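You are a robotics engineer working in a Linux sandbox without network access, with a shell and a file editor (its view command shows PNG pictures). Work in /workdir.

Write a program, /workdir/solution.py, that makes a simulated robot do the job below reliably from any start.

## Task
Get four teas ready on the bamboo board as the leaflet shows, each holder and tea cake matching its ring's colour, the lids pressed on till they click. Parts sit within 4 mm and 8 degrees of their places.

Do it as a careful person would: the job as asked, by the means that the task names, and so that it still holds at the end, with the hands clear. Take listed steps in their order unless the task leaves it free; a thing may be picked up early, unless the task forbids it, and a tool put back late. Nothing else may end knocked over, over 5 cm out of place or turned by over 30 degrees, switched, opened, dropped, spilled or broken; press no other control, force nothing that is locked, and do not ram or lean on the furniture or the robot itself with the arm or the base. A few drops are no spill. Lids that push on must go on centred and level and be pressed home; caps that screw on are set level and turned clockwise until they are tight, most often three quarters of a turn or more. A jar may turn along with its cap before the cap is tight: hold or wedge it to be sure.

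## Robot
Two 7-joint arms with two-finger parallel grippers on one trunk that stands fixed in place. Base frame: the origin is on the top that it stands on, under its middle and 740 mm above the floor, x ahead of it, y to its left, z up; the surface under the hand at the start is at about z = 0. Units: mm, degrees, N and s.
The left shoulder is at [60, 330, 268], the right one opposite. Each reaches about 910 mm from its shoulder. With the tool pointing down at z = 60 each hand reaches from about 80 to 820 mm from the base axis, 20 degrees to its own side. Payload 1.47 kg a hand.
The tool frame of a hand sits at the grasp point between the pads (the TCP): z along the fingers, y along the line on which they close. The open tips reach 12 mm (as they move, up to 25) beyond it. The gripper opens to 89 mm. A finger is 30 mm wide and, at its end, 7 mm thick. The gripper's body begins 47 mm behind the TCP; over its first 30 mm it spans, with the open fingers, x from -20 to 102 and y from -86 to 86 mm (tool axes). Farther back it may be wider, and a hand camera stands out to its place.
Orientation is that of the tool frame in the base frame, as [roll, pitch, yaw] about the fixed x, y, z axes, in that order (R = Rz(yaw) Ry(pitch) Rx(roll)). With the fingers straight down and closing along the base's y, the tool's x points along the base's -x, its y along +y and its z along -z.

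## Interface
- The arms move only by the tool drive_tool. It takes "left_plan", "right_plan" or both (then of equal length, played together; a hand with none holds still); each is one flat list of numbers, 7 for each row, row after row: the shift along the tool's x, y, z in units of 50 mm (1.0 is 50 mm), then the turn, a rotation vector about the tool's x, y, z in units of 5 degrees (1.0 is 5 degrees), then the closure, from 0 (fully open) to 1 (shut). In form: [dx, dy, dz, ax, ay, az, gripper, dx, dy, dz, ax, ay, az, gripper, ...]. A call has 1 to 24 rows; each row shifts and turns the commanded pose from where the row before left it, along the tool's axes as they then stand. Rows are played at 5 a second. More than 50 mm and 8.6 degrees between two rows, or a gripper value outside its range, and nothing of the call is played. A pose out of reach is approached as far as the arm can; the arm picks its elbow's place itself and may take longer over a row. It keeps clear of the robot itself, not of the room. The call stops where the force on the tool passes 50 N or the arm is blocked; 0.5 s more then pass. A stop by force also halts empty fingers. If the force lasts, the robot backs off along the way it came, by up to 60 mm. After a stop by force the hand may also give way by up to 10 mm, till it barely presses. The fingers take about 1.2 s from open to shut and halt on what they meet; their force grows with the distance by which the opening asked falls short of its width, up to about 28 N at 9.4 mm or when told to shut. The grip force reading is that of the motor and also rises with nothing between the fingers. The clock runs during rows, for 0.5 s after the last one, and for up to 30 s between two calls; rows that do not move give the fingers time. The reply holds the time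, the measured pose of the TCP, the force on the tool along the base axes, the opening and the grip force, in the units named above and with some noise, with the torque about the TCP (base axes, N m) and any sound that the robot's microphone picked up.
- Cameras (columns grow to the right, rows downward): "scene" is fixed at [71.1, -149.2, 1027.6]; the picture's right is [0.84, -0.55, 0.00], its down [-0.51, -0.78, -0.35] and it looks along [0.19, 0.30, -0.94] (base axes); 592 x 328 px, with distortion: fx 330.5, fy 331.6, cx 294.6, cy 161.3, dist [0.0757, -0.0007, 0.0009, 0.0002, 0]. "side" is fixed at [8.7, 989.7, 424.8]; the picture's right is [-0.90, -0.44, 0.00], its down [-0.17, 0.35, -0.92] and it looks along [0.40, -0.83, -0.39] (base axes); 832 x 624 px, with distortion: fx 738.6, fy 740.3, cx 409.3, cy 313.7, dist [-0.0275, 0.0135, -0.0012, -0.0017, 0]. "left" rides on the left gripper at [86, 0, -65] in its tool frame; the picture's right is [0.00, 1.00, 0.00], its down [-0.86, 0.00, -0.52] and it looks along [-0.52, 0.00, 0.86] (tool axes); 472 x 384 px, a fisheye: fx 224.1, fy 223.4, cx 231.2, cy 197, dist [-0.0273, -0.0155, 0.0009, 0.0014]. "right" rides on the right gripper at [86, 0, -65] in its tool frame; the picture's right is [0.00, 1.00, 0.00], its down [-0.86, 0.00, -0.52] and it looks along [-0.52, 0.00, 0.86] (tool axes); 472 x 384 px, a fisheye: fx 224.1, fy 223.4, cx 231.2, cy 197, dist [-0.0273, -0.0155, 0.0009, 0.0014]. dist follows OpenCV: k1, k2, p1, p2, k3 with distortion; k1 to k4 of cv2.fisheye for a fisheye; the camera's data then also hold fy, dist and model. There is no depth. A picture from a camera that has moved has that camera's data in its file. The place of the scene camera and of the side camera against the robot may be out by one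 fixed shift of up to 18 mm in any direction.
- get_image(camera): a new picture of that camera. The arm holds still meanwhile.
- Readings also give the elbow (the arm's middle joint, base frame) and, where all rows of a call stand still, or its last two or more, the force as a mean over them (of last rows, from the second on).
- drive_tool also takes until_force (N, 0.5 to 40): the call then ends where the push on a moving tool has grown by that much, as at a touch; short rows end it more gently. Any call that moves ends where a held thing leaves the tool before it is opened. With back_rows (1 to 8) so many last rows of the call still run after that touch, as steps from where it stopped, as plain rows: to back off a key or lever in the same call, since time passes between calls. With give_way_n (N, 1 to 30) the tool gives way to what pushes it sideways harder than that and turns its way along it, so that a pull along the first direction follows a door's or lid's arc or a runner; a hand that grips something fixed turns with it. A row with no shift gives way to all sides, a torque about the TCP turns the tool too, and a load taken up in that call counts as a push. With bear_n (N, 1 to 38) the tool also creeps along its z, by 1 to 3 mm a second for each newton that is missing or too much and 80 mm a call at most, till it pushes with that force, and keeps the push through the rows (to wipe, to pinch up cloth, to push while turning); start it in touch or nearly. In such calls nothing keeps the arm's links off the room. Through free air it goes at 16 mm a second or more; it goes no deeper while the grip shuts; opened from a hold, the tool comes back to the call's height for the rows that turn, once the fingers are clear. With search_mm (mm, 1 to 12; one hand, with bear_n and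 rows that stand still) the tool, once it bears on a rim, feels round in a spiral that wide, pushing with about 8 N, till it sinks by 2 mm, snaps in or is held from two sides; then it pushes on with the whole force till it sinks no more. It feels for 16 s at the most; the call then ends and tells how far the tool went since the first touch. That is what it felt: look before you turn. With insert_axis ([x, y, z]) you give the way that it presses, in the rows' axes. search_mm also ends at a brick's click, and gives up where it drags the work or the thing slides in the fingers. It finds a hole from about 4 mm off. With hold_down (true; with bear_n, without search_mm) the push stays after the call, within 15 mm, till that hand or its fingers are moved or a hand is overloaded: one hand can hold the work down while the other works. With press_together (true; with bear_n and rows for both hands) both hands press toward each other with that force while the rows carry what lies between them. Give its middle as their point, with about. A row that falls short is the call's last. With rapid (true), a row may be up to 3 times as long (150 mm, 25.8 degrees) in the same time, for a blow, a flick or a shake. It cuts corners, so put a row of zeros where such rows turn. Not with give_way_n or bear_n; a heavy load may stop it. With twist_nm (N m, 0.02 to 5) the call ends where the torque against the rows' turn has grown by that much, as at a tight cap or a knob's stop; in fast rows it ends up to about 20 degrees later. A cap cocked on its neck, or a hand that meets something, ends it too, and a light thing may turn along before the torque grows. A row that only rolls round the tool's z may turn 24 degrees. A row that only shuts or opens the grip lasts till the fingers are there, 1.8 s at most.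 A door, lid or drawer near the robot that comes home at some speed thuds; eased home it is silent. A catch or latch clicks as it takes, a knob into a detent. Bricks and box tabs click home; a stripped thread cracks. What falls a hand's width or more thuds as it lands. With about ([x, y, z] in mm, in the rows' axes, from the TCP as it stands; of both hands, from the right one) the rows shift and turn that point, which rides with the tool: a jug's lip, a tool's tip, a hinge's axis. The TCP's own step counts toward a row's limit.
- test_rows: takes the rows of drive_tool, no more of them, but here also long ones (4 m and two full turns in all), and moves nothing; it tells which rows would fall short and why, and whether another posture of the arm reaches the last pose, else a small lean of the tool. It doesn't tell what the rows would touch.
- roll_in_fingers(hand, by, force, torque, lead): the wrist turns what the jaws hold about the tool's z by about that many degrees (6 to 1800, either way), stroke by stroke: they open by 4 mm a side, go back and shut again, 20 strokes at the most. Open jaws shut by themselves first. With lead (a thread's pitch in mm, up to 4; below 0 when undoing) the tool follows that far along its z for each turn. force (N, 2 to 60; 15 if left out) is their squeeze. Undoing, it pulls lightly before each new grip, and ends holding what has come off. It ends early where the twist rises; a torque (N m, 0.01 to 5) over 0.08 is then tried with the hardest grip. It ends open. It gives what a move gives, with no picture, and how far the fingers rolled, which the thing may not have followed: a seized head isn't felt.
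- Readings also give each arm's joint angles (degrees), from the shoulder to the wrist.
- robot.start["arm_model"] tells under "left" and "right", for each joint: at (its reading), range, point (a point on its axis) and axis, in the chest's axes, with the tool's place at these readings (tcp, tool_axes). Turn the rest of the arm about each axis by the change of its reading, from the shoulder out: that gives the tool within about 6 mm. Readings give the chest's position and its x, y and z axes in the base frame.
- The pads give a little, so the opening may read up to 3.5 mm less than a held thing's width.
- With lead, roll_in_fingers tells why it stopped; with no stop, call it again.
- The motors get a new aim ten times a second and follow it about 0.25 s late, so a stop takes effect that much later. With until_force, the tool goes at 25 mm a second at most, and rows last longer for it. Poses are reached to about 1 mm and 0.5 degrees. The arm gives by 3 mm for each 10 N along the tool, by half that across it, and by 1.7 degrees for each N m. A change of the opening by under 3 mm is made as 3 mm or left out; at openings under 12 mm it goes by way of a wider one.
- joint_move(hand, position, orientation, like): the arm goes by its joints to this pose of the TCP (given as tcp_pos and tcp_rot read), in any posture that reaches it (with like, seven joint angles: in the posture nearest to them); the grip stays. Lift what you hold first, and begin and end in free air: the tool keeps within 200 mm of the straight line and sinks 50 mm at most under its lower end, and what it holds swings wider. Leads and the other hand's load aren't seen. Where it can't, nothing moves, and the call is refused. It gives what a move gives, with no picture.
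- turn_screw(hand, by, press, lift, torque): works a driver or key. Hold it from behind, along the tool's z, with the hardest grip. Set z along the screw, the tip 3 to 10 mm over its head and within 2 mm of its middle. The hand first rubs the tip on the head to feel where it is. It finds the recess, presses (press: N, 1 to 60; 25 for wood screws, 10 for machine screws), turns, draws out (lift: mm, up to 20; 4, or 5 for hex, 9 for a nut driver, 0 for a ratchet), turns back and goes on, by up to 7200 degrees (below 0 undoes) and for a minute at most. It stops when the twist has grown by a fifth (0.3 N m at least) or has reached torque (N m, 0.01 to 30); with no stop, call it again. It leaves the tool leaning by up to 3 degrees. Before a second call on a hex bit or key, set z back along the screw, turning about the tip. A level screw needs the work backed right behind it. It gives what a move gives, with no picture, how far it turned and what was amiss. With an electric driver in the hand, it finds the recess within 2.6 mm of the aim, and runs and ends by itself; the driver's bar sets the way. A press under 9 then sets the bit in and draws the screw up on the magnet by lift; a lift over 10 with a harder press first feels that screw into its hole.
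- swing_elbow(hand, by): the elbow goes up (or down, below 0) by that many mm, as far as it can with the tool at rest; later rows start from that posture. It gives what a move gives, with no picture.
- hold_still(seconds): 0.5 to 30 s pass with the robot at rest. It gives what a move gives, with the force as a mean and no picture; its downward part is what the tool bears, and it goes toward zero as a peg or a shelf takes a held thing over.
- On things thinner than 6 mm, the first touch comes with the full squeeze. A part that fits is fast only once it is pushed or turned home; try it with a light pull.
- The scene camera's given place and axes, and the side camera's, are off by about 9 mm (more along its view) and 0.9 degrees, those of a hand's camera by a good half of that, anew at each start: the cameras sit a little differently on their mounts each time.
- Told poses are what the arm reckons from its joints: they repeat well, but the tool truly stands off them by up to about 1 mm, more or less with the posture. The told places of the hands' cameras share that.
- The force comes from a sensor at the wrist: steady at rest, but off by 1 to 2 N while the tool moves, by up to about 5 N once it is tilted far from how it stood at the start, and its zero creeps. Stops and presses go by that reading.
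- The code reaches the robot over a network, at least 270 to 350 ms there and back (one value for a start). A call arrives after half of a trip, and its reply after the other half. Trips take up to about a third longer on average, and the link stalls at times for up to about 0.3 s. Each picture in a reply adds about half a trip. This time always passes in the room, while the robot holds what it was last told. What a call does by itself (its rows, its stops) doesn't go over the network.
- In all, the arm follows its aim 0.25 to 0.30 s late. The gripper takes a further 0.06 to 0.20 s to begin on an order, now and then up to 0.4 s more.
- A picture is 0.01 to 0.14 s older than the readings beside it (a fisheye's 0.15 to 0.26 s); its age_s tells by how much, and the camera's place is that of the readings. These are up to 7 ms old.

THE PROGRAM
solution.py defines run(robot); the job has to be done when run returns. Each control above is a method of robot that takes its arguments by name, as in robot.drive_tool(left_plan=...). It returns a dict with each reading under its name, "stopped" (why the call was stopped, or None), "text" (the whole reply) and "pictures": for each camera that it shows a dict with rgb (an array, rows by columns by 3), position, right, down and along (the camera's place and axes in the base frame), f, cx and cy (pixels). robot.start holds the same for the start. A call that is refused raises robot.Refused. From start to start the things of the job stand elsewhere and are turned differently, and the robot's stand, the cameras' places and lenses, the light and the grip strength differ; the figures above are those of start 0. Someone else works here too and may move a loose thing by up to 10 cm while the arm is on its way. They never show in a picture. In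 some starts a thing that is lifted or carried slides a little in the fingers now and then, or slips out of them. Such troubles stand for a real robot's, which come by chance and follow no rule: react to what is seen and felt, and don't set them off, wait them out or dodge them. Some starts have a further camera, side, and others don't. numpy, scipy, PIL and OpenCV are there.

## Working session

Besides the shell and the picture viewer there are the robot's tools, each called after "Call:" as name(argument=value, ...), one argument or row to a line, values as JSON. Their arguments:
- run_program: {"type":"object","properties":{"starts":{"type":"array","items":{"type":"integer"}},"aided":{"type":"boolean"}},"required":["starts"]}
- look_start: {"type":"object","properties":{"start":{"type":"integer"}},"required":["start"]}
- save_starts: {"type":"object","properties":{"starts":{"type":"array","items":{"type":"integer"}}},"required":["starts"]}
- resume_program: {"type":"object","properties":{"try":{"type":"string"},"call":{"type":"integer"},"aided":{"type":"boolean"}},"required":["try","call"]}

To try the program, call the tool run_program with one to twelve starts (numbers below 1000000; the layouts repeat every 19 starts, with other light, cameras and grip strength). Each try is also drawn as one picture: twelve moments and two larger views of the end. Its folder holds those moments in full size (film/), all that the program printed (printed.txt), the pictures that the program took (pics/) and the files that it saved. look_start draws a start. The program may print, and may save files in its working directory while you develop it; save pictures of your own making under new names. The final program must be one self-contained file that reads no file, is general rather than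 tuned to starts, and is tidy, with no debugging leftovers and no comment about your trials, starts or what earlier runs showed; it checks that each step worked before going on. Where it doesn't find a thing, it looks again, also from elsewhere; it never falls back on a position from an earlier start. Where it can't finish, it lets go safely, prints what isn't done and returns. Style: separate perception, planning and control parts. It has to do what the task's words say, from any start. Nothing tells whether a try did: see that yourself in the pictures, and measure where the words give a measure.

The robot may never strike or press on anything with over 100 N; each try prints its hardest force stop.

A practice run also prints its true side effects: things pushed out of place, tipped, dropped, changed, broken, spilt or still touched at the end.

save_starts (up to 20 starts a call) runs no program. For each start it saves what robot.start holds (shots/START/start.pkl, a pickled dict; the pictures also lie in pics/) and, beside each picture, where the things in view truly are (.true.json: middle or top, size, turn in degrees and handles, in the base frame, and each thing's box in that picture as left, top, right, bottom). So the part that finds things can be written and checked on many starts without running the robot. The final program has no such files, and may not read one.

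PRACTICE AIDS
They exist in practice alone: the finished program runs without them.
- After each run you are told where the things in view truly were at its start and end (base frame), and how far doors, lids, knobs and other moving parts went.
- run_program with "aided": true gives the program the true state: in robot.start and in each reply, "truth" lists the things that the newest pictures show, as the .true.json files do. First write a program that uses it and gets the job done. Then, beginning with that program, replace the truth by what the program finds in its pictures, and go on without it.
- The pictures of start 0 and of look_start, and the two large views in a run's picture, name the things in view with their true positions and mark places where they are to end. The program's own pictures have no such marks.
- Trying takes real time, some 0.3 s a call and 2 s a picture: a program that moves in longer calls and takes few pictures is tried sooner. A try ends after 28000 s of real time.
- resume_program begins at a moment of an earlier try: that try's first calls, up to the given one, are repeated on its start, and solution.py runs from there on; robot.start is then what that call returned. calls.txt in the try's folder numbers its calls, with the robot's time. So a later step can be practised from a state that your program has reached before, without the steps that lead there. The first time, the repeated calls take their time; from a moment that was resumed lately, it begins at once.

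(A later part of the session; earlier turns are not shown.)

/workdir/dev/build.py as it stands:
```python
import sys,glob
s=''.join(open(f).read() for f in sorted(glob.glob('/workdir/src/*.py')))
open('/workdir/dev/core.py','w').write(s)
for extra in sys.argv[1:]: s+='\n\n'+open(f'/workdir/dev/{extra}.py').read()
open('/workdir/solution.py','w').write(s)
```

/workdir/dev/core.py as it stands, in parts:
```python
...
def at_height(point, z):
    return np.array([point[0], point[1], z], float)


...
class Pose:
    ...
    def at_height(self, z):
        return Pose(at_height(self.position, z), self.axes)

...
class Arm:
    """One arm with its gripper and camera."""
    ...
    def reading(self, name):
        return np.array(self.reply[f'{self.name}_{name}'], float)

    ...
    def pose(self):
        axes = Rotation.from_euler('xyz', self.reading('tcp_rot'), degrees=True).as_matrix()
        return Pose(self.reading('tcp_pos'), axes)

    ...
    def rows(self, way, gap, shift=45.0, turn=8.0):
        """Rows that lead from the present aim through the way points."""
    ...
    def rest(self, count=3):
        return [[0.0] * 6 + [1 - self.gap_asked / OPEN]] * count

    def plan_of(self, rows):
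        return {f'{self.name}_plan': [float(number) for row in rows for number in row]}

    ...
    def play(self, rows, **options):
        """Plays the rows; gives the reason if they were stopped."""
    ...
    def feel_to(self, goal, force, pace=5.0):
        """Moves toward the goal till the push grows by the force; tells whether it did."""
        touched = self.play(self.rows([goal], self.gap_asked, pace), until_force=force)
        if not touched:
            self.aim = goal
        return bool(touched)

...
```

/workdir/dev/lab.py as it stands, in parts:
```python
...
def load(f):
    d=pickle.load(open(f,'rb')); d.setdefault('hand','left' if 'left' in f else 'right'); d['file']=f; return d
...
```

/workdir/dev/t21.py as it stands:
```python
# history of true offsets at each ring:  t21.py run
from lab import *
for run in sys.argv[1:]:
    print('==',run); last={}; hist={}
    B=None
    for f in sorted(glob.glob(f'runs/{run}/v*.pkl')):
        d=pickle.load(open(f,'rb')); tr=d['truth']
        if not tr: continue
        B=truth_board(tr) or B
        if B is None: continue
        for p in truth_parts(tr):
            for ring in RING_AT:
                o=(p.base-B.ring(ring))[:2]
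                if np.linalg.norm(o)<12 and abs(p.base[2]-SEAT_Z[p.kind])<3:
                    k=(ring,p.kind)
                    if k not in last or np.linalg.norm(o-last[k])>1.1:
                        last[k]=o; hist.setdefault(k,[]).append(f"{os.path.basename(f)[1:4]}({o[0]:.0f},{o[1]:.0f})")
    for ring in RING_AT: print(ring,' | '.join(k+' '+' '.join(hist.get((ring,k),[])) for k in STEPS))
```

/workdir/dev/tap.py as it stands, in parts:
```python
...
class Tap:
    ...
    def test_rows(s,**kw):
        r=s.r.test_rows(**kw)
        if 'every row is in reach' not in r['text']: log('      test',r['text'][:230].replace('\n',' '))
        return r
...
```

Call:
run_program(
  starts=[3,5,20,23,25,27],
  aided=true,
)

```text
start 3: the program ran to its end; ended at 1140 s after 574 calls; force stops 0; side effects: none; picture: runs/019_start3/film.png
truly, at the start (base frame, mm): bamboo cup board middle [295.0, -10.0, 9.0], turned -90.0 degrees; blue cup holder middle [212.0, 363.0, 25.0], turned 119.0 degrees; white guest cup middle [452.0, 365.0, 41.0], turned -130.0 degrees; blue tea cake middle [380.0, -310.0, 14.0], turned 0.0 degrees; green cup holder middle [231.0, 210.0, 25.0], turned -75.0 degrees; white guest cup middle [452.0, 215.0, 41.0], turned -50.0 degrees; green tea cake middle [300.0, -310.0, 14.0], turned 0.0 degrees; yellow cup holder middle [231.0, -230.0, 25.0], turned 75.0 degrees; white guest cup middle [452.0, -235.0, 41.0], turned -130.0 degrees; yellow tea cake middle [300.0, 290.0, 14.0], turned 0.0 degrees; red cup holder middle [231.0, -390.0, 25.0], turned -75.0 degrees; white guest cup middle [452.0, -385.0, 41.0], turned -50.0 degrees; red tea cake middle [380.0, 290.0, 14.0], turned 0.0 degrees; white cup lid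 middle [340.0, 378.0, 13.0], turned 0.0 degrees; white cup lid middle [340.0, 202.0, 13.0], turned 0.0 degrees; white cup lid middle [340.0, -222.0, 13.0], turned 0.0 degrees
truly, at the end (base frame, mm): bamboo cup board middle [295.0, -10.0, 9.0], turned -90.0 degrees; blue cup holder middle [241.0, -78.0, 29.0], turned -91.0 degrees; white guest cup middle [242.0, 47.0, 49.0], turned 173.0 degrees; blue tea cake middle [242.0, -68.0, 28.0], turned 60.0 degrees; green cup holder middle [347.0, 35.0, 29.0], turned -90.0 degrees; white guest cup middle [348.0, 47.0, 49.0], turned -91.0 degrees; green tea cake middle [347.0, 46.0, 28.0], turned 42.0 degrees; yellow cup holder middle [346.0, -78.0, 29.0], turned -91.0 degrees; white guest cup middle [348.0, -66.0, 49.0], turned -102.0 degrees; yellow tea cake middle [346.0, -66.0, 28.0], turned -42.0 degrees; red cup holder middle [242.0, 35.0, 29.0], turned -89.0 degrees; white guest cup middle [241.0, -67.0, 49.0], turned 10.0 degrees; red tea cake middle [241.0, 46.0, 28.0], turned -52.0 degrees; white cup lid middle [242.0, 47.0, 91.0], turned -60.0 degrees; white cup lid middle [348.0, 47.0, 91.0], turned -110.0 degrees; white cup lid middle [348.0, -66.0, 91.0], turned 110.0 degrees
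All four teas are ready.
VERDICT holder 1.0/0 0.8/-1 1.6/1 1.8/-1 | cup 1.4 1.0 1.4 2.2 | cake 0.0 1.0 2.0 2.2 | lid 1.4 1.0 1.4 --

start 5: the program ran to its end; ended at 1133 s after 581 calls; force stops 0; side effects: none; picture: runs/019_start5/film.png
truly, at the start (base frame, mm): bamboo cup board middle [292.0, 39.0, 9.0], turned -87.0 degrees; blue cup holder middle [231.0, 420.0, 25.0], turned 75.0 degrees; white guest cup middle [452.0, 415.0, 41.0], turned -130.0 degrees; blue tea cake middle [380.0, -260.0, 14.0], turned 0.0 degrees; green cup holder middle [36.0, 177.0, 21.0], turned -118.0 degrees; white guest cup middle [452.0, 265.0, 41.0], turned -50.0 degrees; green tea cake middle [300.0, -260.0, 14.0], turned 0.0 degrees; yellow cup holder middle [231.0, -180.0, 25.0], turned 75.0 degrees; white guest cup middle [452.0, -185.0, 41.0], turned -130.0 degrees; yellow tea cake middle [300.0, 340.0, 14.0], turned 0.0 degrees; red cup holder middle [231.0, -340.0, 25.0], turned -75.0 degrees; white guest cup middle [452.0, -335.0, 41.0], turned -50.0 degrees; red tea cake middle [380.0, 340.0, 14.0], turned 0.0 degrees; white cup lid middle [340.0, 428.0, 13.0], turned 0.0 degrees; white cup lid middle [340.0, 252.0, 13.0], turned 0.0 degrees; white cup lid middle [340.0, -172.0, 13.0], turned 0.0 degrees
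truly, at the end (base frame, mm): bamboo cup board middle [292.0, 39.0, 9.0], turned -87.0 degrees; blue cup holder middle [244.0, -34.0, 29.0], turned -87.0 degrees; white guest cup middle [239.0, 91.0, 49.0], turned 160.0 degrees; blue tea cake middle [243.0, -22.0, 28.0], turned 54.0 degrees; green cup holder middle [342.0, 85.0, 29.0], turned -86.0 degrees; white guest cup middle [341.0, 97.0, 49.0], turned -84.0 degrees; green tea cake middle [341.0, 96.0, 28.0], turned 24.0 degrees; yellow cup holder middle [347.0, -27.0, 29.0], turned -86.0 degrees; white guest cup middle [346.0, -14.0, 49.0], turned -99.0 degrees; red cup holder middle [238.0, 80.0, 29.0], turned -89.0 degrees; white guest cup middle [243.0, -21.0, 49.0], turned 14.0 degrees; red tea cake middle [237.0, 92.0, 28.0], turned -49.0 degrees; white cup lid middle [239.0, 91.0, 91.0], turned -60.0 degrees; white cup lid middle [341.0, 97.0, 91.0], turned -110.0 degrees; white cup lid middle [346.0, -14.0, 91.0], turned 101.0 degrees; white cup lid middle [243.0, -21.0, 91.0], turned 50.0 degrees
Setback: the white cup is not where it was.
All four teas are ready.
VERDICT holder 0.7/1 1.1/1 0.7/-2 2.4/0 | cup 0.6 0.9 2.2 1.4 | cake 1.6 0.9 0.2 2.4 | lid 0.6 0.9 2.2 --

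start 20: the program ran to its end; ended at 1236 s after 652 calls; force stops 0; side effects: none; picture: runs/019_start20/film.png
truly, at the start (base frame, mm): bamboo cup board middle [272.0, 39.0, 9.0], turned -94.0 degrees; blue cup holder middle [196.0, 397.0, 25.0], turned 121.0 degrees; white guest cup middle [452.0, 415.0, 41.0], turned -130.0 degrees; blue tea cake middle [380.0, -260.0, 14.0], turned 0.0 degrees; green cup holder middle [231.0, 260.0, 25.0], turned -75.0 degrees; white guest cup middle [452.0, 265.0, 41.0], turned -50.0 degrees; green tea cake middle [300.0, -260.0, 14.0], turned 0.0 degrees; yellow cup holder middle [231.0, -180.0, 25.0], turned 75.0 degrees; white guest cup middle [452.0, -185.0, 41.0], turned -130.0 degrees; yellow tea cake middle [300.0, 340.0, 14.0], turned 0.0 degrees; red cup holder middle [231.0, -340.0, 25.0], turned -75.0 degrees; white guest cup middle [452.0, -335.0, 41.0], turned -50.0 degrees; red tea cake middle [380.0, 340.0, 14.0], turned 0.0 degrees; white cup lid middle [340.0, 428.0, 13.0], turned 0.0 degrees; white cup lid middle [340.0, 252.0, 13.0], turned 0.0 degrees; white cup lid middle [340.0, -172.0, 13.0], turned 0.0 degrees
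truly, at the end (base frame, mm): bamboo cup board middle [272.0, 39.0, 9.0], turned -94.0 degrees; blue cup holder middle [215.0, -26.0, 29.0], turned -93.0 degrees; white guest cup middle [223.0, 101.0, 49.0], turned 162.0 degrees; blue tea cake middle [215.0, -13.0, 28.0], turned 52.0 degrees; green cup holder middle [327.0, 78.0, 29.0], turned -96.0 degrees; white guest cup middle [327.0, 90.0, 49.0], turned -89.0 degrees; green tea cake middle [328.0, 90.0, 28.0], turned 31.0 degrees; yellow cup holder middle [318.0, -32.0, 29.0], turned -95.0 degrees; white guest cup middle [319.0, -19.0, 49.0], turned -100.0 degrees; yellow tea cake middle [317.0, -19.0, 28.0], turned -47.0 degrees; red cup holder middle [222.0, 88.0, 29.0], turned -95.0 degrees; white guest cup middle [215.0, -13.0, 49.0], turned 20.0 degrees; red tea cake middle [222.0, 100.0, 28.0], turned -57.0 degrees; white cup lid middle [223.0, 101.0, 91.0], turned -70.0 degrees; white cup lid middle [327.0, 90.0, 91.0], turned -110.0 degrees; white cup lid middle [319.0, -19.0, 91.0], turned 101.0 degrees
Setback: the blue holder does not go in.
Setback: the blue holder does not go in.
Setback: the blue holder does not go in.
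Setback: the blue holder is not where it was.
All four teas are ready.
VERDICT holder 1.4/-2 1.0/-1 1.8/-1 1.0/1 | cup 1.5 1.8 2.7 1.2 | cake 1.3 3.3 2.5 1.2 | lid 1.5 1.8 2.7 --

start 23: the program ran to its end; ended at 1060 s after 570 calls; force stops 0; side effects: none; picture: runs/019_start23/film.png
truly, at the start (base frame, mm): bamboo cup board middle [295.0, 90.0, 9.0], turned -90.0 degrees; blue cup holder middle [224.0, 492.0, 25.0], turned 116.0 degrees; white guest cup middle [452.0, 465.0, 41.0], turned -130.0 degrees; blue tea cake middle [380.0, -210.0, 14.0], turned 0.0 degrees; green cup holder middle [231.0, 310.0, 25.0], turned -75.0 degrees; white guest cup middle [452.0, 315.0, 41.0], turned -50.0 degrees; green tea cake middle [300.0, -210.0, 14.0], turned 0.0 degrees; yellow cup holder middle [231.0, -130.0, 25.0], turned 75.0 degrees; white guest cup middle [452.0, -135.0, 41.0], turned -130.0 degrees; yellow tea cake middle [300.0, 390.0, 14.0], turned 0.0 degrees; red cup holder middle [231.0, -290.0, 25.0], turned -75.0 degrees; white guest cup middle [452.0, -285.0, 41.0], turned -50.0 degrees; red tea cake middle [380.0, 390.0, 14.0], turned 0.0 degrees; white cup lid middle [340.0, 478.0, 13.0], turned 0.0 degrees; white cup lid middle [340.0, 302.0, 13.0], turned 0.0 degrees; white cup lid middle [340.0, -122.0, 13.0], turned 0.0 degrees
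truly, at the end (base frame, mm): bamboo cup board middle [295.0, 90.0, 9.0], turned -90.0 degrees; blue cup holder middle [242.0, 21.0, 29.0], turned -89.0 degrees; white guest cup middle [242.0, 148.0, 49.0], turned 167.0 degrees; blue tea cake middle [241.0, 34.0, 28.0], turned 28.0 degrees; green cup holder middle [346.0, 135.0, 29.0], turned -92.0 degrees; white guest cup middle [347.0, 146.0, 49.0], turned -79.0 degrees; green tea cake middle [347.0, 146.0, 28.0], turned 40.0 degrees; yellow cup holder middle [347.0, 23.0, 29.0], turned -91.0 degrees; white guest cup middle [349.0, 35.0, 49.0], turned -101.0 degrees; yellow tea cake middle [348.0, 35.0, 28.0], turned -58.0 degrees; red cup holder middle [243.0, 135.0, 29.0], turned -89.0 degrees; white guest cup middle [242.0, 35.0, 49.0], turned 12.0 degrees; red tea cake middle [242.0, 148.0, 28.0], turned -49.0 degrees; white cup lid middle [242.0, 148.0, 91.0], turned -80.0 degrees; white cup lid middle [347.0, 146.0, 91.0], turned -120.0 degrees; white cup lid middle [349.0, 35.0, 91.0], turned 90.0 degrees
Setback: the red holder is not where it was.
All four teas are ready.
VERDICT holder 1.2/-2 1.0/-1 1.0/1 1.6/1 | cup 0.0 2.2 2.2 1.4 | cake 0.0 1.4 2.2 2.0 | lid 0.0 2.2 2.2 --

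start 25: the program ran to its end; ended at 1135 s after 582 calls; force stops 0; side effects: none; picture: runs/019_start25/film.png
truly, at the start (base frame, mm): bamboo cup board middle [278.0, 49.0, 9.0], turned -90.0 degrees; blue cup holder middle [218.0, 429.0, 25.0], turned 30.0 degrees; white guest cup middle [452.0, 415.0, 41.0], turned -130.0 degrees; blue tea cake middle [380.0, -260.0, 14.0], turned 0.0 degrees; green cup holder middle [206.0, 251.0, 25.0], turned 107.0 degrees; white guest cup middle [452.0, 265.0, 41.0], turned -50.0 degrees; green tea cake middle [300.0, -260.0, 14.0], turned 0.0 degrees; yellow cup holder middle [231.0, -180.0, 25.0], turned 75.0 degrees; white guest cup middle [452.0, -185.0, 41.0], turned -130.0 degrees; yellow tea cake middle [300.0, 340.0, 14.0], turned 0.0 degrees; red cup holder middle [231.0, -340.0, 25.0], turned -75.0 degrees; white guest cup middle [452.0, -335.0, 41.0], turned -50.0 degrees; red tea cake middle [380.0, 340.0, 14.0], turned 0.0 degrees; white cup lid middle [340.0, 428.0, 13.0], turned 0.0 degrees; white cup lid middle [340.0, 252.0, 13.0], turned 0.0 degrees; white cup lid middle [340.0, -172.0, 13.0], turned 0.0 degrees
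truly, at the end (base frame, mm): bamboo cup board middle [278.0, 49.0, 9.0], turned -90.0 degrees; blue cup holder middle [226.0, -19.0, 29.0], turned -90.0 degrees; white guest cup middle [225.0, 105.0, 49.0], turned 164.0 degrees; blue tea cake middle [226.0, -8.0, 28.0], turned 53.0 degrees; green cup holder middle [330.0, 94.0, 29.0], turned -87.0 degrees; white guest cup middle [328.0, 106.0, 49.0], turned -78.0 degrees; green tea cake middle [328.0, 106.0, 28.0], turned 28.0 degrees; yellow cup holder middle [330.0, -18.0, 29.0], turned -91.0 degrees; white guest cup middle [330.0, -4.0, 49.0], turned -101.0 degrees; yellow tea cake middle [330.0, -5.0, 28.0], turned -49.0 degrees; red cup holder middle [225.0, 93.0, 29.0], turned -89.0 degrees; white guest cup middle [226.0, -8.0, 49.0], turned 21.0 degrees; red tea cake middle [224.0, 106.0, 28.0], turned -48.0 degrees; white cup lid middle [225.0, 105.0, 91.0], turned -70.0 degrees; white cup lid middle [328.0, 106.0, 91.0], turned -103.0 degrees; white cup lid middle [330.0, -4.0, 91.0], turned 100.0 degrees
All four teas are ready.
VERDICT holder 1.2/3 1.0/-1 1.2/1 0.0/0 | cup 2.2 3.0 1.0 1.0 | cake 2.2 2.0 2.2 1.0 | lid 2.2 3.0 1.0 --

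start 27: the program ran to its end; ended at 1070 s after 558 calls; force stops 0; side effects: none; picture: runs/019_start27/film.png
truly, at the start (base frame, mm): bamboo cup board middle [295.0, 90.0, 9.0], turned -90.0 degrees; blue cup holder middle [198.0, 434.0, 25.0], turned 122.0 degrees; white guest cup middle [446.0, 464.0, 41.0], turned -130.0 degrees; blue tea cake middle [370.0, -211.0, 14.0], turned 0.0 degrees; green cup holder middle [224.0, 311.0, 25.0], turned -75.0 degrees; white guest cup middle [445.0, 314.0, 41.0], turned -50.0 degrees; green tea cake middle [290.0, -210.0, 14.0], turned 0.0 degrees; yellow cup holder middle [221.0, -130.0, 25.0], turned 75.0 degrees; white guest cup middle [442.0, -136.0, 41.0], turned -130.0 degrees; yellow tea cake middle [294.0, 390.0, 14.0], turned 0.0 degrees; red cup holder middle [220.0, -289.0, 25.0], turned -75.0 degrees; white guest cup middle [441.0, -286.0, 41.0], turned -50.0 degrees; red tea cake middle [374.0, 389.0, 14.0], turned 0.0 degrees; white cup lid middle [334.0, 478.0, 13.0], turned 0.0 degrees; white cup lid middle [333.0, 302.0, 13.0], turned 0.0 degrees; white cup lid middle [330.0, -122.0, 13.0], turned 0.0 degrees
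truly, at the end (base frame, mm): bamboo cup board middle [295.0, 90.0, 9.0], turned -90.0 degrees; blue cup holder middle [242.0, 22.0, 29.0], turned -89.0 degrees; white guest cup middle [243.0, 148.0, 49.0], turned 170.0 degrees; blue tea cake middle [242.0, 35.0, 28.0], turned 32.0 degrees; green cup holder middle [347.0, 133.0, 29.0], turned -92.0 degrees; white guest cup middle [348.0, 146.0, 49.0], turned -81.0 degrees; green tea cake middle [347.0, 146.0, 28.0], turned 37.0 degrees; yellow cup holder middle [347.0, 21.0, 29.0], turned -90.0 degrees; white guest cup middle [346.0, 34.0, 49.0], turned -101.0 degrees; yellow tea cake middle [346.0, 35.0, 28.0], turned -59.0 degrees; red cup holder middle [242.0, 135.0, 29.0], turned -90.0 degrees; white guest cup middle [242.0, 35.0, 49.0], turned 11.0 degrees; red tea cake middle [242.0, 149.0, 28.0], turned -49.0 degrees; white cup lid middle [243.0, 148.0, 91.0], turned -80.0 degrees; white cup lid middle [348.0, 146.0, 91.0], turned -121.0 degrees; white cup lid middle [346.0, 34.0, 91.0], turned 89.0 degrees
All four teas are ready.
VERDICT holder 1.1/-2 1.0/0 1.4/0 1.2/1 | cup 1.0 1.0 2.0 1.4 | cake 0.0 1.4 3.2 1.4 | lid 1.0 1.0 2.0 --
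```

```bash
cd /workdir; for d in runs/019_*; do echo == $d; grep -E "SLID|SETBACK|centre_c|MOVED" $d/log.txt | cut -c1-150 | head -24; done
```

```text
== runs/019_start20
   SETBACK in set_down the blue holder does not go in
   SETBACK in set_down the blue holder does not go in
      SLID blue cup holder [ 1.   0.1 -0.7] tilt 17 at [291.0, 32.0, 219.0] t 225.9
      SLID blue cup holder [-0.8  0.2  0.6] tilt 20 at [294.0, 37.0, 235.0] t 228.2
      SLID blue cup holder [ 0.1  0.3 -0.7] tilt 3 at [231.0, -20.0, 138.0] t 234.4
      SLID blue cup holder [-0.2 -0.4  0.2] tilt 0 at [214.0, -25.0, 121.0] t 236.6
   SETBACK in set_down the blue holder does not go in
      SLID blue cup holder [ 0.1 -0.2  0.3] tilt 17 at [290.0, 33.0, 218.0] t 257.3
      SLID blue cup holder [-0.   0.3  0.2] tilt 20 at [293.0, 38.0, 235.0] t 259.5
      SLID blue cup holder [ 0.3 -0.  -0.8] tilt 0 at [193.0, 398.0, 120.0] t 265.2
      MOVED blue cup holder [254. 395.  25.] tilt 0 by 58
   SETBACK in descend the blue holder is not where it was
   SETBACK in take the blue holder is not where it was
  centre_cake yellow t=771.9
  centre_cake yellow t=791.4
  centre_cake yellow t=810.3
      MOVED yellow tea cake [318. -18.  27.] tilt 0 by 5
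      SLID white cup lid [-0.3 -0.7  0.4] tilt 7 at [319.0, -18.0, 107.0] t 967.8
      SLID white cup lid [-0.3  0.1 -0.2] tilt 4 at [319.0, -17.0, 93.0] t 976.6
      SLID white cup lid [0.3 0.7 0.6] tilt 1 at [320.0, -17.0, 91.0] t 979.8
      MOVED blue cup holder [216. -25.  29.] tilt 0 by 3
      MOVED green cup holder [328.  78.  29.] tilt 0 by 3
  centre_cup red t=1168.8
      MOVED red tea cake [222. 100.  31.] tilt 0 by 3
== runs/019_start23
      MOVED red cup holder [ 232. -196.   25.] tilt 0 by 94
   SETBACK in descend the red holder is not where it was
   SETBACK in take the red holder is not where it was
      MOVED white guest cup [243.  35.  49.] tilt 0 by 3
  centre_cup yellow t=796.3
      MOVED yellow tea cake [347.  33.  31.] tilt 0 by 5
      MOVED white cup lid [348.  33.  94.] tilt 0 by 4
      MOVED white guest cup [349.  35.  49.] tilt 0 by 3
      MOVED yellow tea cake [348.  35.  28.] tilt 0 by 3
      MOVED white cup lid [349.  35.  91.] tilt 0 by 3
      MOVED blue cup holder [242.  21.  29.] tilt 0 by 4
      MOVED blue tea cake [240.  32.  28.] tilt 3 by 4
      MOVED green cup holder [348. 134.  29.] tilt 0 by 3
      MOVED red cup holder [243. 135.  29.] tilt 0 by 3
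  centre_cup red t=1010.8
      MOVED red tea cake [241. 149.  30.] tilt 0 by 4
== runs/019_start25
      MOVED blue cup holder [226. -19.  29.] tilt 0 by 3
  centre_cup blue t=914.1
      SLID white cup lid [-0.2  0.1  4.1] tilt 1 at [328.0, 107.0, 124.0] t 980.0
  centre_cup red t=1064.1
== runs/019_start27
  centre_cake blue t=682.9
      MOVED blue tea cake [245.  33.  27.] tilt 0 by 4
  centre_cake blue t=703.2
      MOVED blue tea cake [242.  35.  28.] tilt 2 by 4
  centre_cup green t=963.5
      MOVED green tea cake [347. 146.  31.] tilt 0 by 3
      MOVED red cup holder [242. 135.  29.] tilt 0 by 3
== runs/019_start3
      SLID green cup holder [0.7 0.6 0.1] tilt 3 at [347.0, 34.0, 127.0] t 132.8
      SLID green cup holder [-1.6 -0.5  1.3] tilt 0 at [347.0, 35.0, 29.0] t 145.2
      MOVED white guest cup [423. 268.  41.] tilt 0 by 60
      SLID white guest cup [-0.6  0.6 -2.9] tilt 1 at [216.0, 77.0, 144.0] t 528.6
  centre_cake blue t=707.1
  centre_cake blue t=727.4
      MOVED blue tea cake [243. -65.  27.] tilt 0 by 5
      MOVED white guest cup [242. -63.  49.] tilt 0 by 3
  centre_cup yellow t=857.2
      MOVED yellow tea cake [346. -66.  28.] tilt 0 by 3
  centre_cup blue t=943.0
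      MOVED blue tea cake [242. -68.  31.] tilt 0 by 4
      MOVED red cup holder [242.  35.  29.] tilt 0 by 3
== runs/019_start5
      MOVED white guest cup [450. 329.  41.] tilt 0 by 64
   SETBACK in descend the white cup is not where it was
   SETBACK in take the white cup is not where it was
  centre_cake red t=600.0
      MOVED red cup holder [238.  79.  29.] tilt 0 by 3
  centre_cake red t=620.2
      MOVED red tea cake [237.  91.  27.] tilt 0 by 6
  centre_cake red t=640.0
      MOVED white guest cup [239.  89.  49.] tilt 0 by 3
  centre_cake yellow t=709.1
      MOVED white guest cup [346. -13.  49.] tilt 0 by 3
      MOVED yellow tea cake [345. -14.  27.] tilt 0 by 3
```

View /workdir/runs/019_start20/film.png

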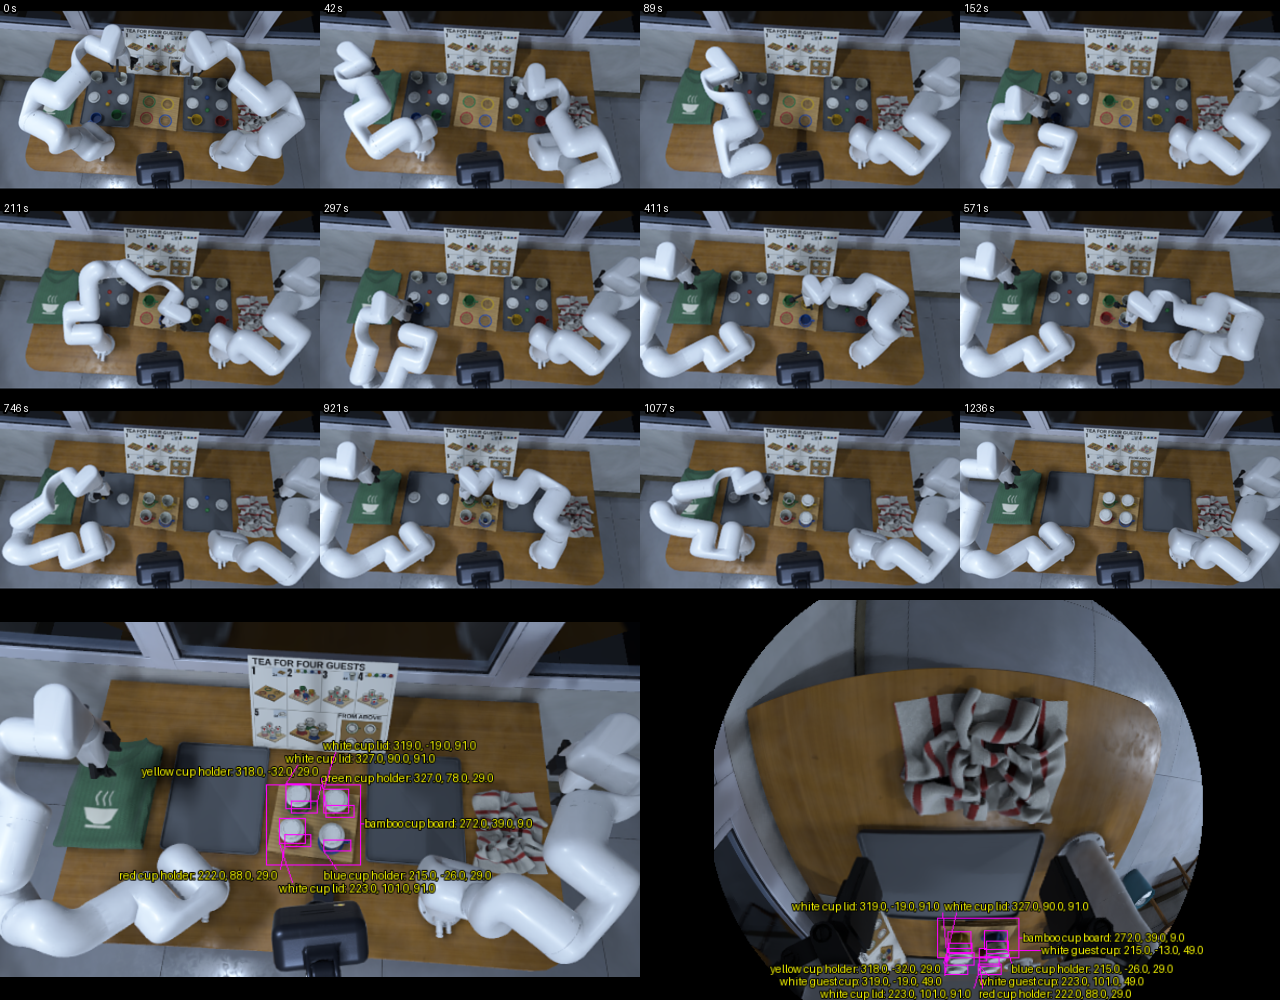

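```bash
cd /workdir; n=$(grep -n "SETBACK in set_down" runs/019_start20/log.txt | head -1 | cut -d: -f1); sed -n "$((n-38)),$((n+24))p" runs/019_start20/log.txt | cut -c1-210; grep -n "plan .*blue holder" runs/019_start20/log.txt
```

```text
    board True [271.8  39.3  18. ] -94.5
    refit True green holder [328.7  89.6   8. ] turn -96 tilt 0.0 match 0.83 err [ 0.4 -0.4  0. ] tilt 0 dturn 0.2
    placed green holder [328.7  89.6   8. ] turn -96 tilt 0.0 match 0.83 err [ 0.4 -0.4  0. ] tilt 0 dturn 0.2 off ring [ 0.6 -1.5]
correct holder green t=144.4
approach holder t=144.4
    plan left blue holder [202.5 386.6   4. ] turn 121 tilt 0.0 match 0.80 err [ 0.3 -0.1  0. ] tilt 0 dturn 0.1 blue turn 90 lean 20 -> -126
      drive left 1  [202.0, 390.9, 148.2] F [0.1, -0.1, 0.0] gap 78.4 0.1 t 152.9  
      pic 20 [202.0, 390.9, 148.2] [-0.8  0.6 -0.5]
take t=152.9
  descend t=152.9
      drive left 14 {'until_force': 4} [202.6, 390.5, 82.9] F [0.3, 0.0, 0.2] gap 78.4 0.1 t 158.4  
      drive left 3  [202.6, 390.5, 83.0] F [0.2, -0.2, 0.2] gap 78.4 0.0 t 159.8  
      pic 21 [202.6, 390.5, 83.0] [-1.   0.2 -0.6]
    close blue holder [202.5 386.4   4. ] turn 121 tilt 0.0 match 0.77 err [ 0.3 -0.3 -0. ] tilt 0 dturn -0.2
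      drive left 7 {'until_force': 4} [202.9, 390.5, 50.9] F [-0.1, -0.3, 0.3] gap 78.4 0.0 t 162.8  
      drive left 3  [203.0, 390.6, 51.0] F [-0.1, -0.4, 0.3] gap 78.4 0.1 t 164.2  
      drive left 4  [203.2, 389.6, 53.0] F [-0.1, -0.1, -0.3] gap 78.4 0.0 t 165.8  
      pic 22 [203.2, 389.6, 53.0] [-0.9  0.7 -0.6]
    close blue holder [202.3 386.    4. ] turn 121 tilt 0.0 match 0.82 err [ 0.1 -0.8 -0. ] tilt 0 dturn 0.0
      drive left 3  [203.3, 389.7, 53.5] F [-0.7, -0.5, 3.5] gap 59.2 16.6 t 168.7  
      drive left 5  [203.3, 389.7, 68.1] F [0.0, -0.2, -0.2] gap 58.8 16.1 t 170.5  
      drive left 7  [203.0, 389.9, 149.8] F [0.1, -0.3, -0.2] gap 58.8 16.1 t 172.6  
      pic 23 [203.0, 389.9, 149.8] [-1.   0.4 -0.4]
    hold [13.4  0.  47.3] blue holder [202.8 386.3 100.8] turn 120 tilt 0.1 match 0.66 err [-0.5 -0.6  0.8] tilt 0 dturn -2.2
carry t=172.6
      drive left 24  [221.3, 104.2, 150.1] F [-0.2, 0.5, -0.7] gap 58.8 16.4 t 178.9  
      drive left 10  [213.8, -14.9, 149.8] F [-0.1, 0.7, -1.0] gap 58.8 15.7 t 181.7  
      pic 24 [213.8, -14.9, 149.8] [-0.8  0.8 -0.4]
    hold [13.4 -0.  47.3] blue holder [215.8 -11.8 100.8] turn -94 tilt 0.2 match 0.84 err [0.4 1.1 0.8] tilt 0 dturn -2.4
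    board True [272.1  39.2  18. ] -94.4
      drive left 4  [215.0, -15.8, 149.9] F [-0.1, 0.8, -0.8] gap 58.8 15.7 t 184.1  
      drive left 15 {'until_force': 4} [214.5, -15.4, 75.6] F [-0.3, 0.6, -0.7] gap 58.8 16.2 t 187.9  
      drive left 3  [214.7, -15.4, 75.7] F [-0.3, 0.6, -0.8] gap 58.8 15.7 t 189.3  
      drive left 4  [213.7, -15.1, 74.7] F [0.0, 0.7, -1.0] gap 58.8 16.3 t 190.9  
      pic 25 [213.7, -15.1, 74.7] [-0.8  0.6 -0.7]
    hold [13.4 -0.  47.3] blue holder [216.  -12.1  25.7] turn -95 tilt 0.2 match 0.79 err [0.5 0.9 0.7] tilt 0 dturn -2.6
set_down t=190.9
      drive left 5 {'until_force': 4} [215.2, -15.5, 72.4] F [0.0, 0.6, -0.8] gap 58.8 15.9 t 192.6  
   SETBACK in set_down the blue holder does not go in
recover t=192.6
      drive left 3  [215.2, -15.5, 72.3] F [0.0, 0.7, -0.8] gap 58.8 16.3 t 194.0  
      drive left 5  [215.6, -15.0, 87.6] F [-0.2, 0.5, -1.1] gap 58.8 16.0 t 195.8  
      drive left 8  [215.2, -15.3, 150.2] F [-0.1, 0.8, -1.0] gap 58.8 16.1 t 198.2  
carry t=198.2
      drive left 4  [213.6, -15.1, 149.9] F [0.0, 0.7, -0.8] gap 58.8 16.2 t 199.9  
      pic 26 [213.6, -15.1, 149.9] [-0.8  0.7 -0.5]
    hold [13.4 -0.  47.3] blue holder [215.8 -12.4 100.9] turn -95 tilt 0.3 match 0.85 err [1.4 0.7 0.9] tilt 0 dturn -2.7
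    board True [272.   39.5  18. ] -94.5
      drive left 4  [213.7, -15.1, 149.9] F [0.1, 0.6, -0.8] gap 58.8 15.9 t 202.3  
      drive left 15 {'until_force': 4} [213.8, -14.2, 74.9] F [-0.1, 0.6, -0.9] gap 58.8 16.0 t 206.1  
      drive left 3  [213.8, -14.3, 75.2] F [0.0, 0.5, -0.9] gap 58.8 15.7 t 207.5  
      drive left 4  [214.7, -15.1, 75.3] F [-0.1, 0.6, -0.9] gap 58.8 16.1 t 209.2  
      drive left 4  [215.0, -15.2, 75.6] F [0.0, 0.8, -1.0] gap 58.8 16.3 t 210.8  
      drive left 4  [215.0, -15.3, 75.5] F [0.1, 0.6, -0.9] gap 58.8 15.8 t 212.4  
      pic 27 [215.0, -15.3, 75.5] [-0.7  0.6 -0.3]
    hold [13.4 -0.  47.3] blue holder [217.2 -12.5  26.5] turn -94 tilt 0.3 match 0.81 err [0.8 0.6 0.5] tilt 0 dturn -2.1
set_down t=212.4
      drive left 5 {'until_force': 4} [216.9, -15.7, 69.4] F [0.0, 0.5, -0.8] gap 58.8 16.5 t 214.6  
   SETBACK in set_down the blue holder does not go in
recover t=214.6
      drive left 3  [216.9, -15.6, 69.4] F [-0.1, 0.6, -0.7] gap 58.8 15.9 t 216.0  
      drive left 5  [217.1, -15.7, 84.9] F [-0.1, 0.8, -0.7] gap 58.8 16.2 t 217.9  
      drive left 8  [216.8, -16.1, 150.0] F [-0.1, 0.8, -1.0] gap 58.8 16.2 t 220.3  
82:    plan left blue holder [202.5 386.6   4. ] turn 121 tilt 0.0 match 0.80 err [ 0.3 -0.1  0. ] tilt 0 dturn 0.1 blue turn 90 lean 20 -> -126
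185:    plan left blue holder [202.3 386.    4. ] turn 121 tilt 0.0 match 0.82 err [ 0.6 -2.1 -0. ] tilt 0 dturn -3.0 blue turn 90 lean 20 -> -126
202:    plan left blue holder [260.8 384.2   4. ] turn 124 tilt 0.0 match 0.84 err [ 0.1 -0.8 -0. ] tilt 0 dturn -0.2 blue turn 90 lean 0 -> -128
```

```bash
cd /workdir; python3 dev/t21.py 019_start20 019_start25 019_start27 019_start5 019_start3 019_start23; grep -A14 "centre_cake yellow" runs/019_start20/log.txt | cut -c1-170 | head -60
```

```text
== 019_start20
green holder 019(0,-1) | cup 078(0,-1) | cake 116(0,-1) | lid 138(-1,-1)
yellow holder 050(-1,1) 102(0,0) | cup 064(-1,1) 101(0,2) 124(-1,1) | cake 099(-6,0) 100(-5,1) 102(-2,2) 124(-3,1) | lid 124(-1,1)
red holder 057(0,1) | cup 085(-2,1) 092(-1,2) 145(-3,2) 148(-1,3) | cake 092(-3,1) 148(-2,2) | lid 145(-3,2) 148(-1,3)
blue holder 043(-1,0) | cup 071(-1,1) | cake 109(-1,1) | lid 
== 019_start25
green holder 019(-1,-0) | cup 061(-2,0) | cake 103(-2,0) | lid 127(-2,1)
yellow holder 033(1,2) 110(0,1) | cup 047(0,3) | cake 089(0,2) | lid 110(0,3)
red holder 040(-0,1) 068(-1,-0) | cup 068(-2,-2) 134(-3,0) 137(-1,0) | cake 082(-3,0) 137(-2,1) | lid 134(-3,0) 137(-1,0)
blue holder 026(0,-1) | cup 054(0,0) | cake 096(0,1) 120(0,-1) | lid 
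== 019_start27
green holder 019(0,-1) | cup 061(-1,0) 123(1,0) | cake 098(-1,-1) 123(0,0) | lid 120(-1,-1) 123(1,0)
yellow holder 033(0,0) | cup 047(-1,0) | cake 082(-2,1) | lid 105(-1,0)
red holder 040(-0,-0) 130(-1,1) | cup 068(1,1) 130(0,2) | cake 075(0,2) 130(-1,3) | lid 130(0,2)
blue holder 026(-0,-0) | cup 054(1,0) 090(0,1) | cake 089(5,-4) 090(2,-1) 091(0,1) | lid 
== 019_start5
green holder 019(0,-1) | cup 064(-1,-1) | cake 103(0,-2) | lid 124(0,-1)
yellow holder 033(0,0) 110(-1,-1) | cup 047(0,1) 110(-1,0) | cake 088(1,1) 089(-2,0) | lid 110(-1,0)
red holder 040(-0,-0) 079(1,-1) | cup 071(1,1) 079(2,-1) 081(2,-3) 131(2,-1) | cake 078(-2,5) 079(-1,3) 080(-0,-1) | lid 131(2,-1)
blue holder 026(1,-1) 117(0,-2) | cup 054(1,-0) 117(-0,-1) | cake 096(1,-1) 117(-0,-2) | lid 
== 019_start3
green holder 019(0,1) | cup 062(0,-1) 126(1,1) | cake 099(0,-1) | lid 126(1,1)
yellow holder 033(0,-0) | cup 047(-1,1) 109(1,0) | cake 083(-4,1) 109(-1,0) | lid 106(-2,1) 109(1,0)
red holder 040(-0,-0) 133(-1,1) | cup 069(1,0) 133(-1,1) | cake 076(0,-1) 133(-2,0) | lid 133(-1,1)
blue holder 026(-1,-1) 092(-1,1) 119(-2,-0) | cup 054(1,-1) 091(0,1) 092(-1,3) 119(-2,-1) | cake 090(1,-4) 091(1,-2) 092(0,1) 119(-1,-2) | lid 
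== 019_start23
green holder 019(0,-0) 126(-1,1) | cup 064(0,-1) | cake 101(-1,-1) 126(0,0) | lid 126(0,0)
yellow holder 033(0,1) 108(-1,-0) 111(0,1) | cup 050(-1,2) 111(2,1) | cake 086(-2,2) 111(1,1) | lid 108(-1,2) 111(2,1)
red holder 043(1,-0) 133(-0,1) | cup 071(1,1) 133(0,2) | cake 078(1,2) 133(0,3) 136(-1,2) | lid 133(0,2)
blue holder 026(1,-0) 119(-1,-1) | cup 057(0,0) 119(-1,1) | cake 094(-1,1) 119(-2,0) | lid 
  centre_cake yellow t=771.9
      drive left 3  [271.0, 36.9, 149.7] F [0.1, -0.4, 0.1] gap 0.0 22.2 t 774.5  
      drive left 12 {'until_force': 4} [314.9, -19.5, 67.7] F [0.1, -0.5, 0.1] gap 0.0 22.7 t 779.5  
      drive left 8 {'until_force': 3} [315.0, -19.8, 61.5] F [0.0, -0.4, 1.5] gap 0.0 22.8 t 782.0 stopped in row 8 (left hand): the force on the tool changed by as much 
    seen_in_place cake yellow t=789.1
      pic 100 [271.0, 37.1, 149.6] [-0.8  0.6 -0.5]
    board True [271.9  39.3  18. ] -94.5
    refit True white cup [318.4 -17.6  12. ] turn 30 tilt 0.0 match 0.81 err [-0.6  0.4 -0.1] tilt 0
    refit True yellow cake [315.7 -18.   18. ] turn -50 tilt 0.0 match 0.85 err [ 0.7  1.  -0.2] tilt 0
    placed yellow cake [315.7 -18.   18. ] turn -50 tilt 0.0 match 0.85 err [ 0.7  1.  -0.2] tilt 0 off ring [-3.7  2.6]
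  centre_cake yellow t=791.4
      drive left 3  [271.1, 37.0, 149.7] F [-0.1, -0.6, 0.1] gap 0.0 22.6 t 793.9  
      drive left 12 {'until_force': 4} [315.5, -17.5, 67.0] F [0.1, -0.4, -0.1] gap 0.0 22.6 t 798.9  
      drive left 8 {'until_force': 3} [315.4, -17.4, 61.6] F [-0.1, -0.5, 0.7] gap 0.0 22.5 t 801.1 stopped in row 7 (left hand): the force on the tool changed by as much
    seen_in_place cake yellow t=807.9
      pic 101 [271.7, 36.7, 149.7] [-1.1  0.6 -0.3]
    board True [272.3  39.4  18. ] -94.5
    refit True white cup [319.6 -17.9  12. ] turn 30 tilt 0.0 match 0.76 err [-0.4  0.1 -0.1] tilt 0
    refit True yellow cake [316.9 -18.8  18. ] turn -50 tilt 0.0 match 0.81 err [ 0.9  0.2 -0.2] tilt 0
    placed yellow cake [316.9 -18.8  18. ] turn -50 tilt 0.0 match 0.81 err [ 0.9  0.2 -0.2] tilt 0 off ring [-2.8  1.7]
  centre_cake yellow t=810.3
      drive left 3  [271.7, 36.6, 149.8] F [-0.1, -0.6, -0.2] gap 0.0 22.3 t 812.9  
      drive left 12 {'until_force': 4} [317.0, -19.0, 66.9] F [-0.3, -0.4, -0.1] gap 0.0 22.8 t 818.0  
      drive left 8 {'until_force': 3} [317.0, -19.3, 61.4] F [-0.5, -0.4, 0.4] gap 0.0 22.4 t 820.2 stopped in row 7 (left hand): the force on the tool changed by as much
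      MOVED yellow tea cake [318. -18.  27.] tilt 0 by 5
    seen_in_place cake yellow t=827.1
      pic 102 [271.7, 37.4, 149.8] [-0.8  0.6 -0.7]
    board True [271.9  39.2  18. ] -94.5
    refit True white cup [318.8 -18.1  12. ] turn 30 tilt 0.0 match 0.85 err [-1.2 -0.1 -0.1] tilt 0
    refit True yellow cake [318.3 -17.6  18. ] turn -50 tilt 0.0 match 0.79 err [ 0.3  0.4 -0.2] tilt 0
    placed yellow cake [318.3 -17.6  18. ] turn -50 tilt 0.0 match 0.79 err [ 0.3  0.4 -0.2] tilt 0 off ring [-1.2  3. ]
approach cake t=829.4
    plan right blue cake [ 378.7 -259.8    4. ] turn 0 tilt 0.0 match 1.00 err [-1.3  0.2 -0.2] tilt 0 blue turn 10 lean 0 -> 60
      pic 103 [378.6, -259.5, 149.2] [-0.4 -0.2  0. ]
take t=840.5
```

```bash
cd /workdir; grep -n " 19[0-2]\.[0-9] s" runs/019_start20/calls.txt; cat > dev/e5.py <<'E'
def run(robot):
    robot.start.setdefault('arm_model',{'left':{'point':[[60,330,268]]},'right':{'point':[[60,-330,268]]}})
    arm=Arm(robot,'left'); arm.gap_asked=54
    print(arm.reading('joint angles'),arm.reading('elbow'),arm.pose.position,arm.pose.turn,arm.pose.lean)
    goal=arm.aim.at_height(57)
    print(robot.test_rows(**arm.plan_of(arm.rows([goal],54,3)))['text'][:600])
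    arm.feel_to(goal,4,3); print(arm.reply['text'][:900])
    arm.aim=arm.pose; arm.play(arm.rows([goal],54,3)+arm.rest()); print(arm.reply['text'][:900])
E
python3 dev/build.py e5; grep -o '"range"[^]]*]*]' -r start0 2>/dev/null | head -3; python3 - <<'E'
import pickle,glob
f=glob.glob('/workdir/shots/*/start.pkl')[0]; d=pickle.load(open(f,'rb')); print(d['arm_model']['left']['range'])
E
```

```text
86:86 190.9 s drive_tool
87:87 191.2 s get_image
88:88 192.6 s drive_tool
[[-175.0, 175.0], [-116.0, 118.0], [-175.0, 175.0], [-3.0, 181.0], [-175.0, 175.0], [-95.0, 178.0], [-175.0, 175.0]]
```

Call:
resume_program(
  try="019_start20",
  call=86,
)

```text
start 20: the program ran to its end; ended at 194 s after 3 calls; force stops 0; side effects: tea holder blue is still touched; picture: runs/020_start20/film.png
truly, at the start (base frame, mm): bamboo cup board middle [272.0, 39.0, 9.0], turned -94.0 degrees; blue cup holder middle [196.0, 397.0, 25.0], turned 121.0 degrees; white guest cup middle [452.0, 415.0, 41.0], turned -130.0 degrees; blue tea cake middle [380.0, -260.0, 14.0], turned 0.0 degrees; green cup holder middle [231.0, 260.0, 25.0], turned -75.0 degrees; white guest cup middle [452.0, 265.0, 41.0], turned -50.0 degrees; green tea cake middle [300.0, -260.0, 14.0], turned 0.0 degrees; yellow cup holder middle [231.0, -180.0, 25.0], turned 75.0 degrees; white guest cup middle [452.0, -185.0, 41.0], turned -130.0 degrees; yellow tea cake middle [300.0, 340.0, 14.0], turned 0.0 degrees; red cup holder middle [231.0, -340.0, 25.0], turned -75.0 degrees; white guest cup middle [452.0, -335.0, 41.0], turned -50.0 degrees; red tea cake middle [380.0, 340.0, 14.0], turned 0.0 degrees; white cup lid middle [340.0, 428.0, 13.0], turned 0.0 degrees; white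 cup lid middle [340.0, 252.0, 13.0], turned 0.0 degrees; white cup lid middle [340.0, -172.0, 13.0], turned 0.0 degrees
truly, at the end (base frame, mm): bamboo cup board middle [272.0, 39.0, 9.0], turned -94.0 degrees; blue cup holder middle [218.0, -26.0, 39.0], turned -92.0 degrees; white guest cup middle [452.0, 415.0, 41.0], turned -130.0 degrees; blue tea cake middle [380.0, -260.0, 14.0], turned 0.0 degrees; green cup holder middle [327.0, 78.0, 29.0], turned -96.0 degrees; white guest cup middle [452.0, 265.0, 41.0], turned -50.0 degrees; green tea cake middle [300.0, -260.0, 14.0], turned 0.0 degrees; yellow cup holder middle [231.0, -180.0, 25.0], turned 75.0 degrees; white guest cup middle [452.0, -185.0, 41.0], turned -130.0 degrees; yellow tea cake middle [300.0, 340.0, 14.0], turned 0.0 degrees; red cup holder middle [231.0, -340.0, 25.0], turned -75.0 degrees; white guest cup middle [452.0, -335.0, 41.0], turned -50.0 degrees; red tea cake middle [380.0, 340.0, 14.0], turned 0.0 degrees; white cup lid middle [340.0, 428.0, 13.0], turned 0.0 degrees; white cup lid middle [340.0, 252.0, 13.0], turned 0.0 degrees; white cup lid middle [340.0, -172.0, 13.0], turned 0.0 degrees
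[175.5 -56.9 -91.3 130.4 -65.7  88.5  -3.3] [308.9 297.1 427.2] [213.8 -15.3  74.6] -124.15343825726393 [ 2.87466115e-01  2.02000892e+01 -3.17194831e-14]
left hand would fall short: row 2, 5 (row 2: joint 1 at its end (1 is at the shoulder); short by 4.0 mm and 0.0 degrees; another posture of the arm reaches the last pose)
time: 192.4
left_tcp_pos: [215.1, -15.2, 72.1]
left_tcp_rot: [-179.7, 20.1, -124.1]
left_contact_force: [-0.1, 0.6, -0.8]
left_moment: [-0.08, -0.03, -0.02]
left_finger_gap: 58.8
left_finger_force: 15.5
left_joint angles: [175.5, -62.1, -90.0, 130.1, -68.8, 92.6, -1.8]
left_elbow: [322.1, 297.9, 405.0]
left hand out of reach, approached as far as the arm can: row 2 (row 2: joint 1 at its end (1 is at the shoulder); short by 4.0 mm and 0.0 degrees)
right_tcp_pos: [330.0, -560.3, 261.0]
right_tcp_rot: [179.9, -0.2, -90.1]
right_contact_force: [-0.1, 0.4, -0.2]
right_moment: [-0.06, 0.0, -0.01]
right_finger_gap: 88.8
right_finger_force: 0.1
right_joint angles: [-29.9, -23.9, -9.0, 134.4, -4.1, 69.2, 53.4]
right_elbow: [-5.9, -302.0, 556.8]
left joints allow a turn about the tool's z of: [170.0, -180.0]
chest position: [-0.1, 0.0, 268.0]
chest axes: [[1.0, 0.0, 0.0], [0.0, 1.0, 0.0], [0.0, 0
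time: 193.8
left_tcp_pos: [216.9, -15.5, 67.7]
left_tcp_rot: [-179.4, 19.8, -123.5]
left_contact_force: [-0.5, 0.6, -1.1]
left_moment: [-0.06, -0.09, -0.04]
left_finger_gap: 58.8
left_finger_force: 15.8
left_joint angles: [175.4, -65.2, -89.6, 130.1, -71.1, 94.3, -0.6]
left_elbow: [329.0, 299.1, 392.0]
left hand out of reach, approached as far as the arm can: row 3 (row 3: joint 1 at its end (1 is at the shoulder); short by 4.0 mm and 1.0 degrees)
right_tcp_pos: [330.0, -560.3, 261.0]
right_tcp_rot: [179.9, -0.2, -90.1]
right_contact_force: [-0.1, 0.4, -0.2]
right_moment: [-0.07, 0.0, -0.01]
right_finger_gap: 88.8
right_finger_force: 0.1
right_joint angles: [-29.9, -23.9, -9.0, 134.4, -4.1, 69.2, 53.4]
right_elbow: [-5.9, -302.0, 556.8]
left joints allow a turn about the tool's z of: [170.0, -180.0]
chest position: [-0.1, 0.0, 268.0]
chest axes: [[1.0, 0.0, 0.0], [0.0, 1.0, 0.0], [0.0, 0
```

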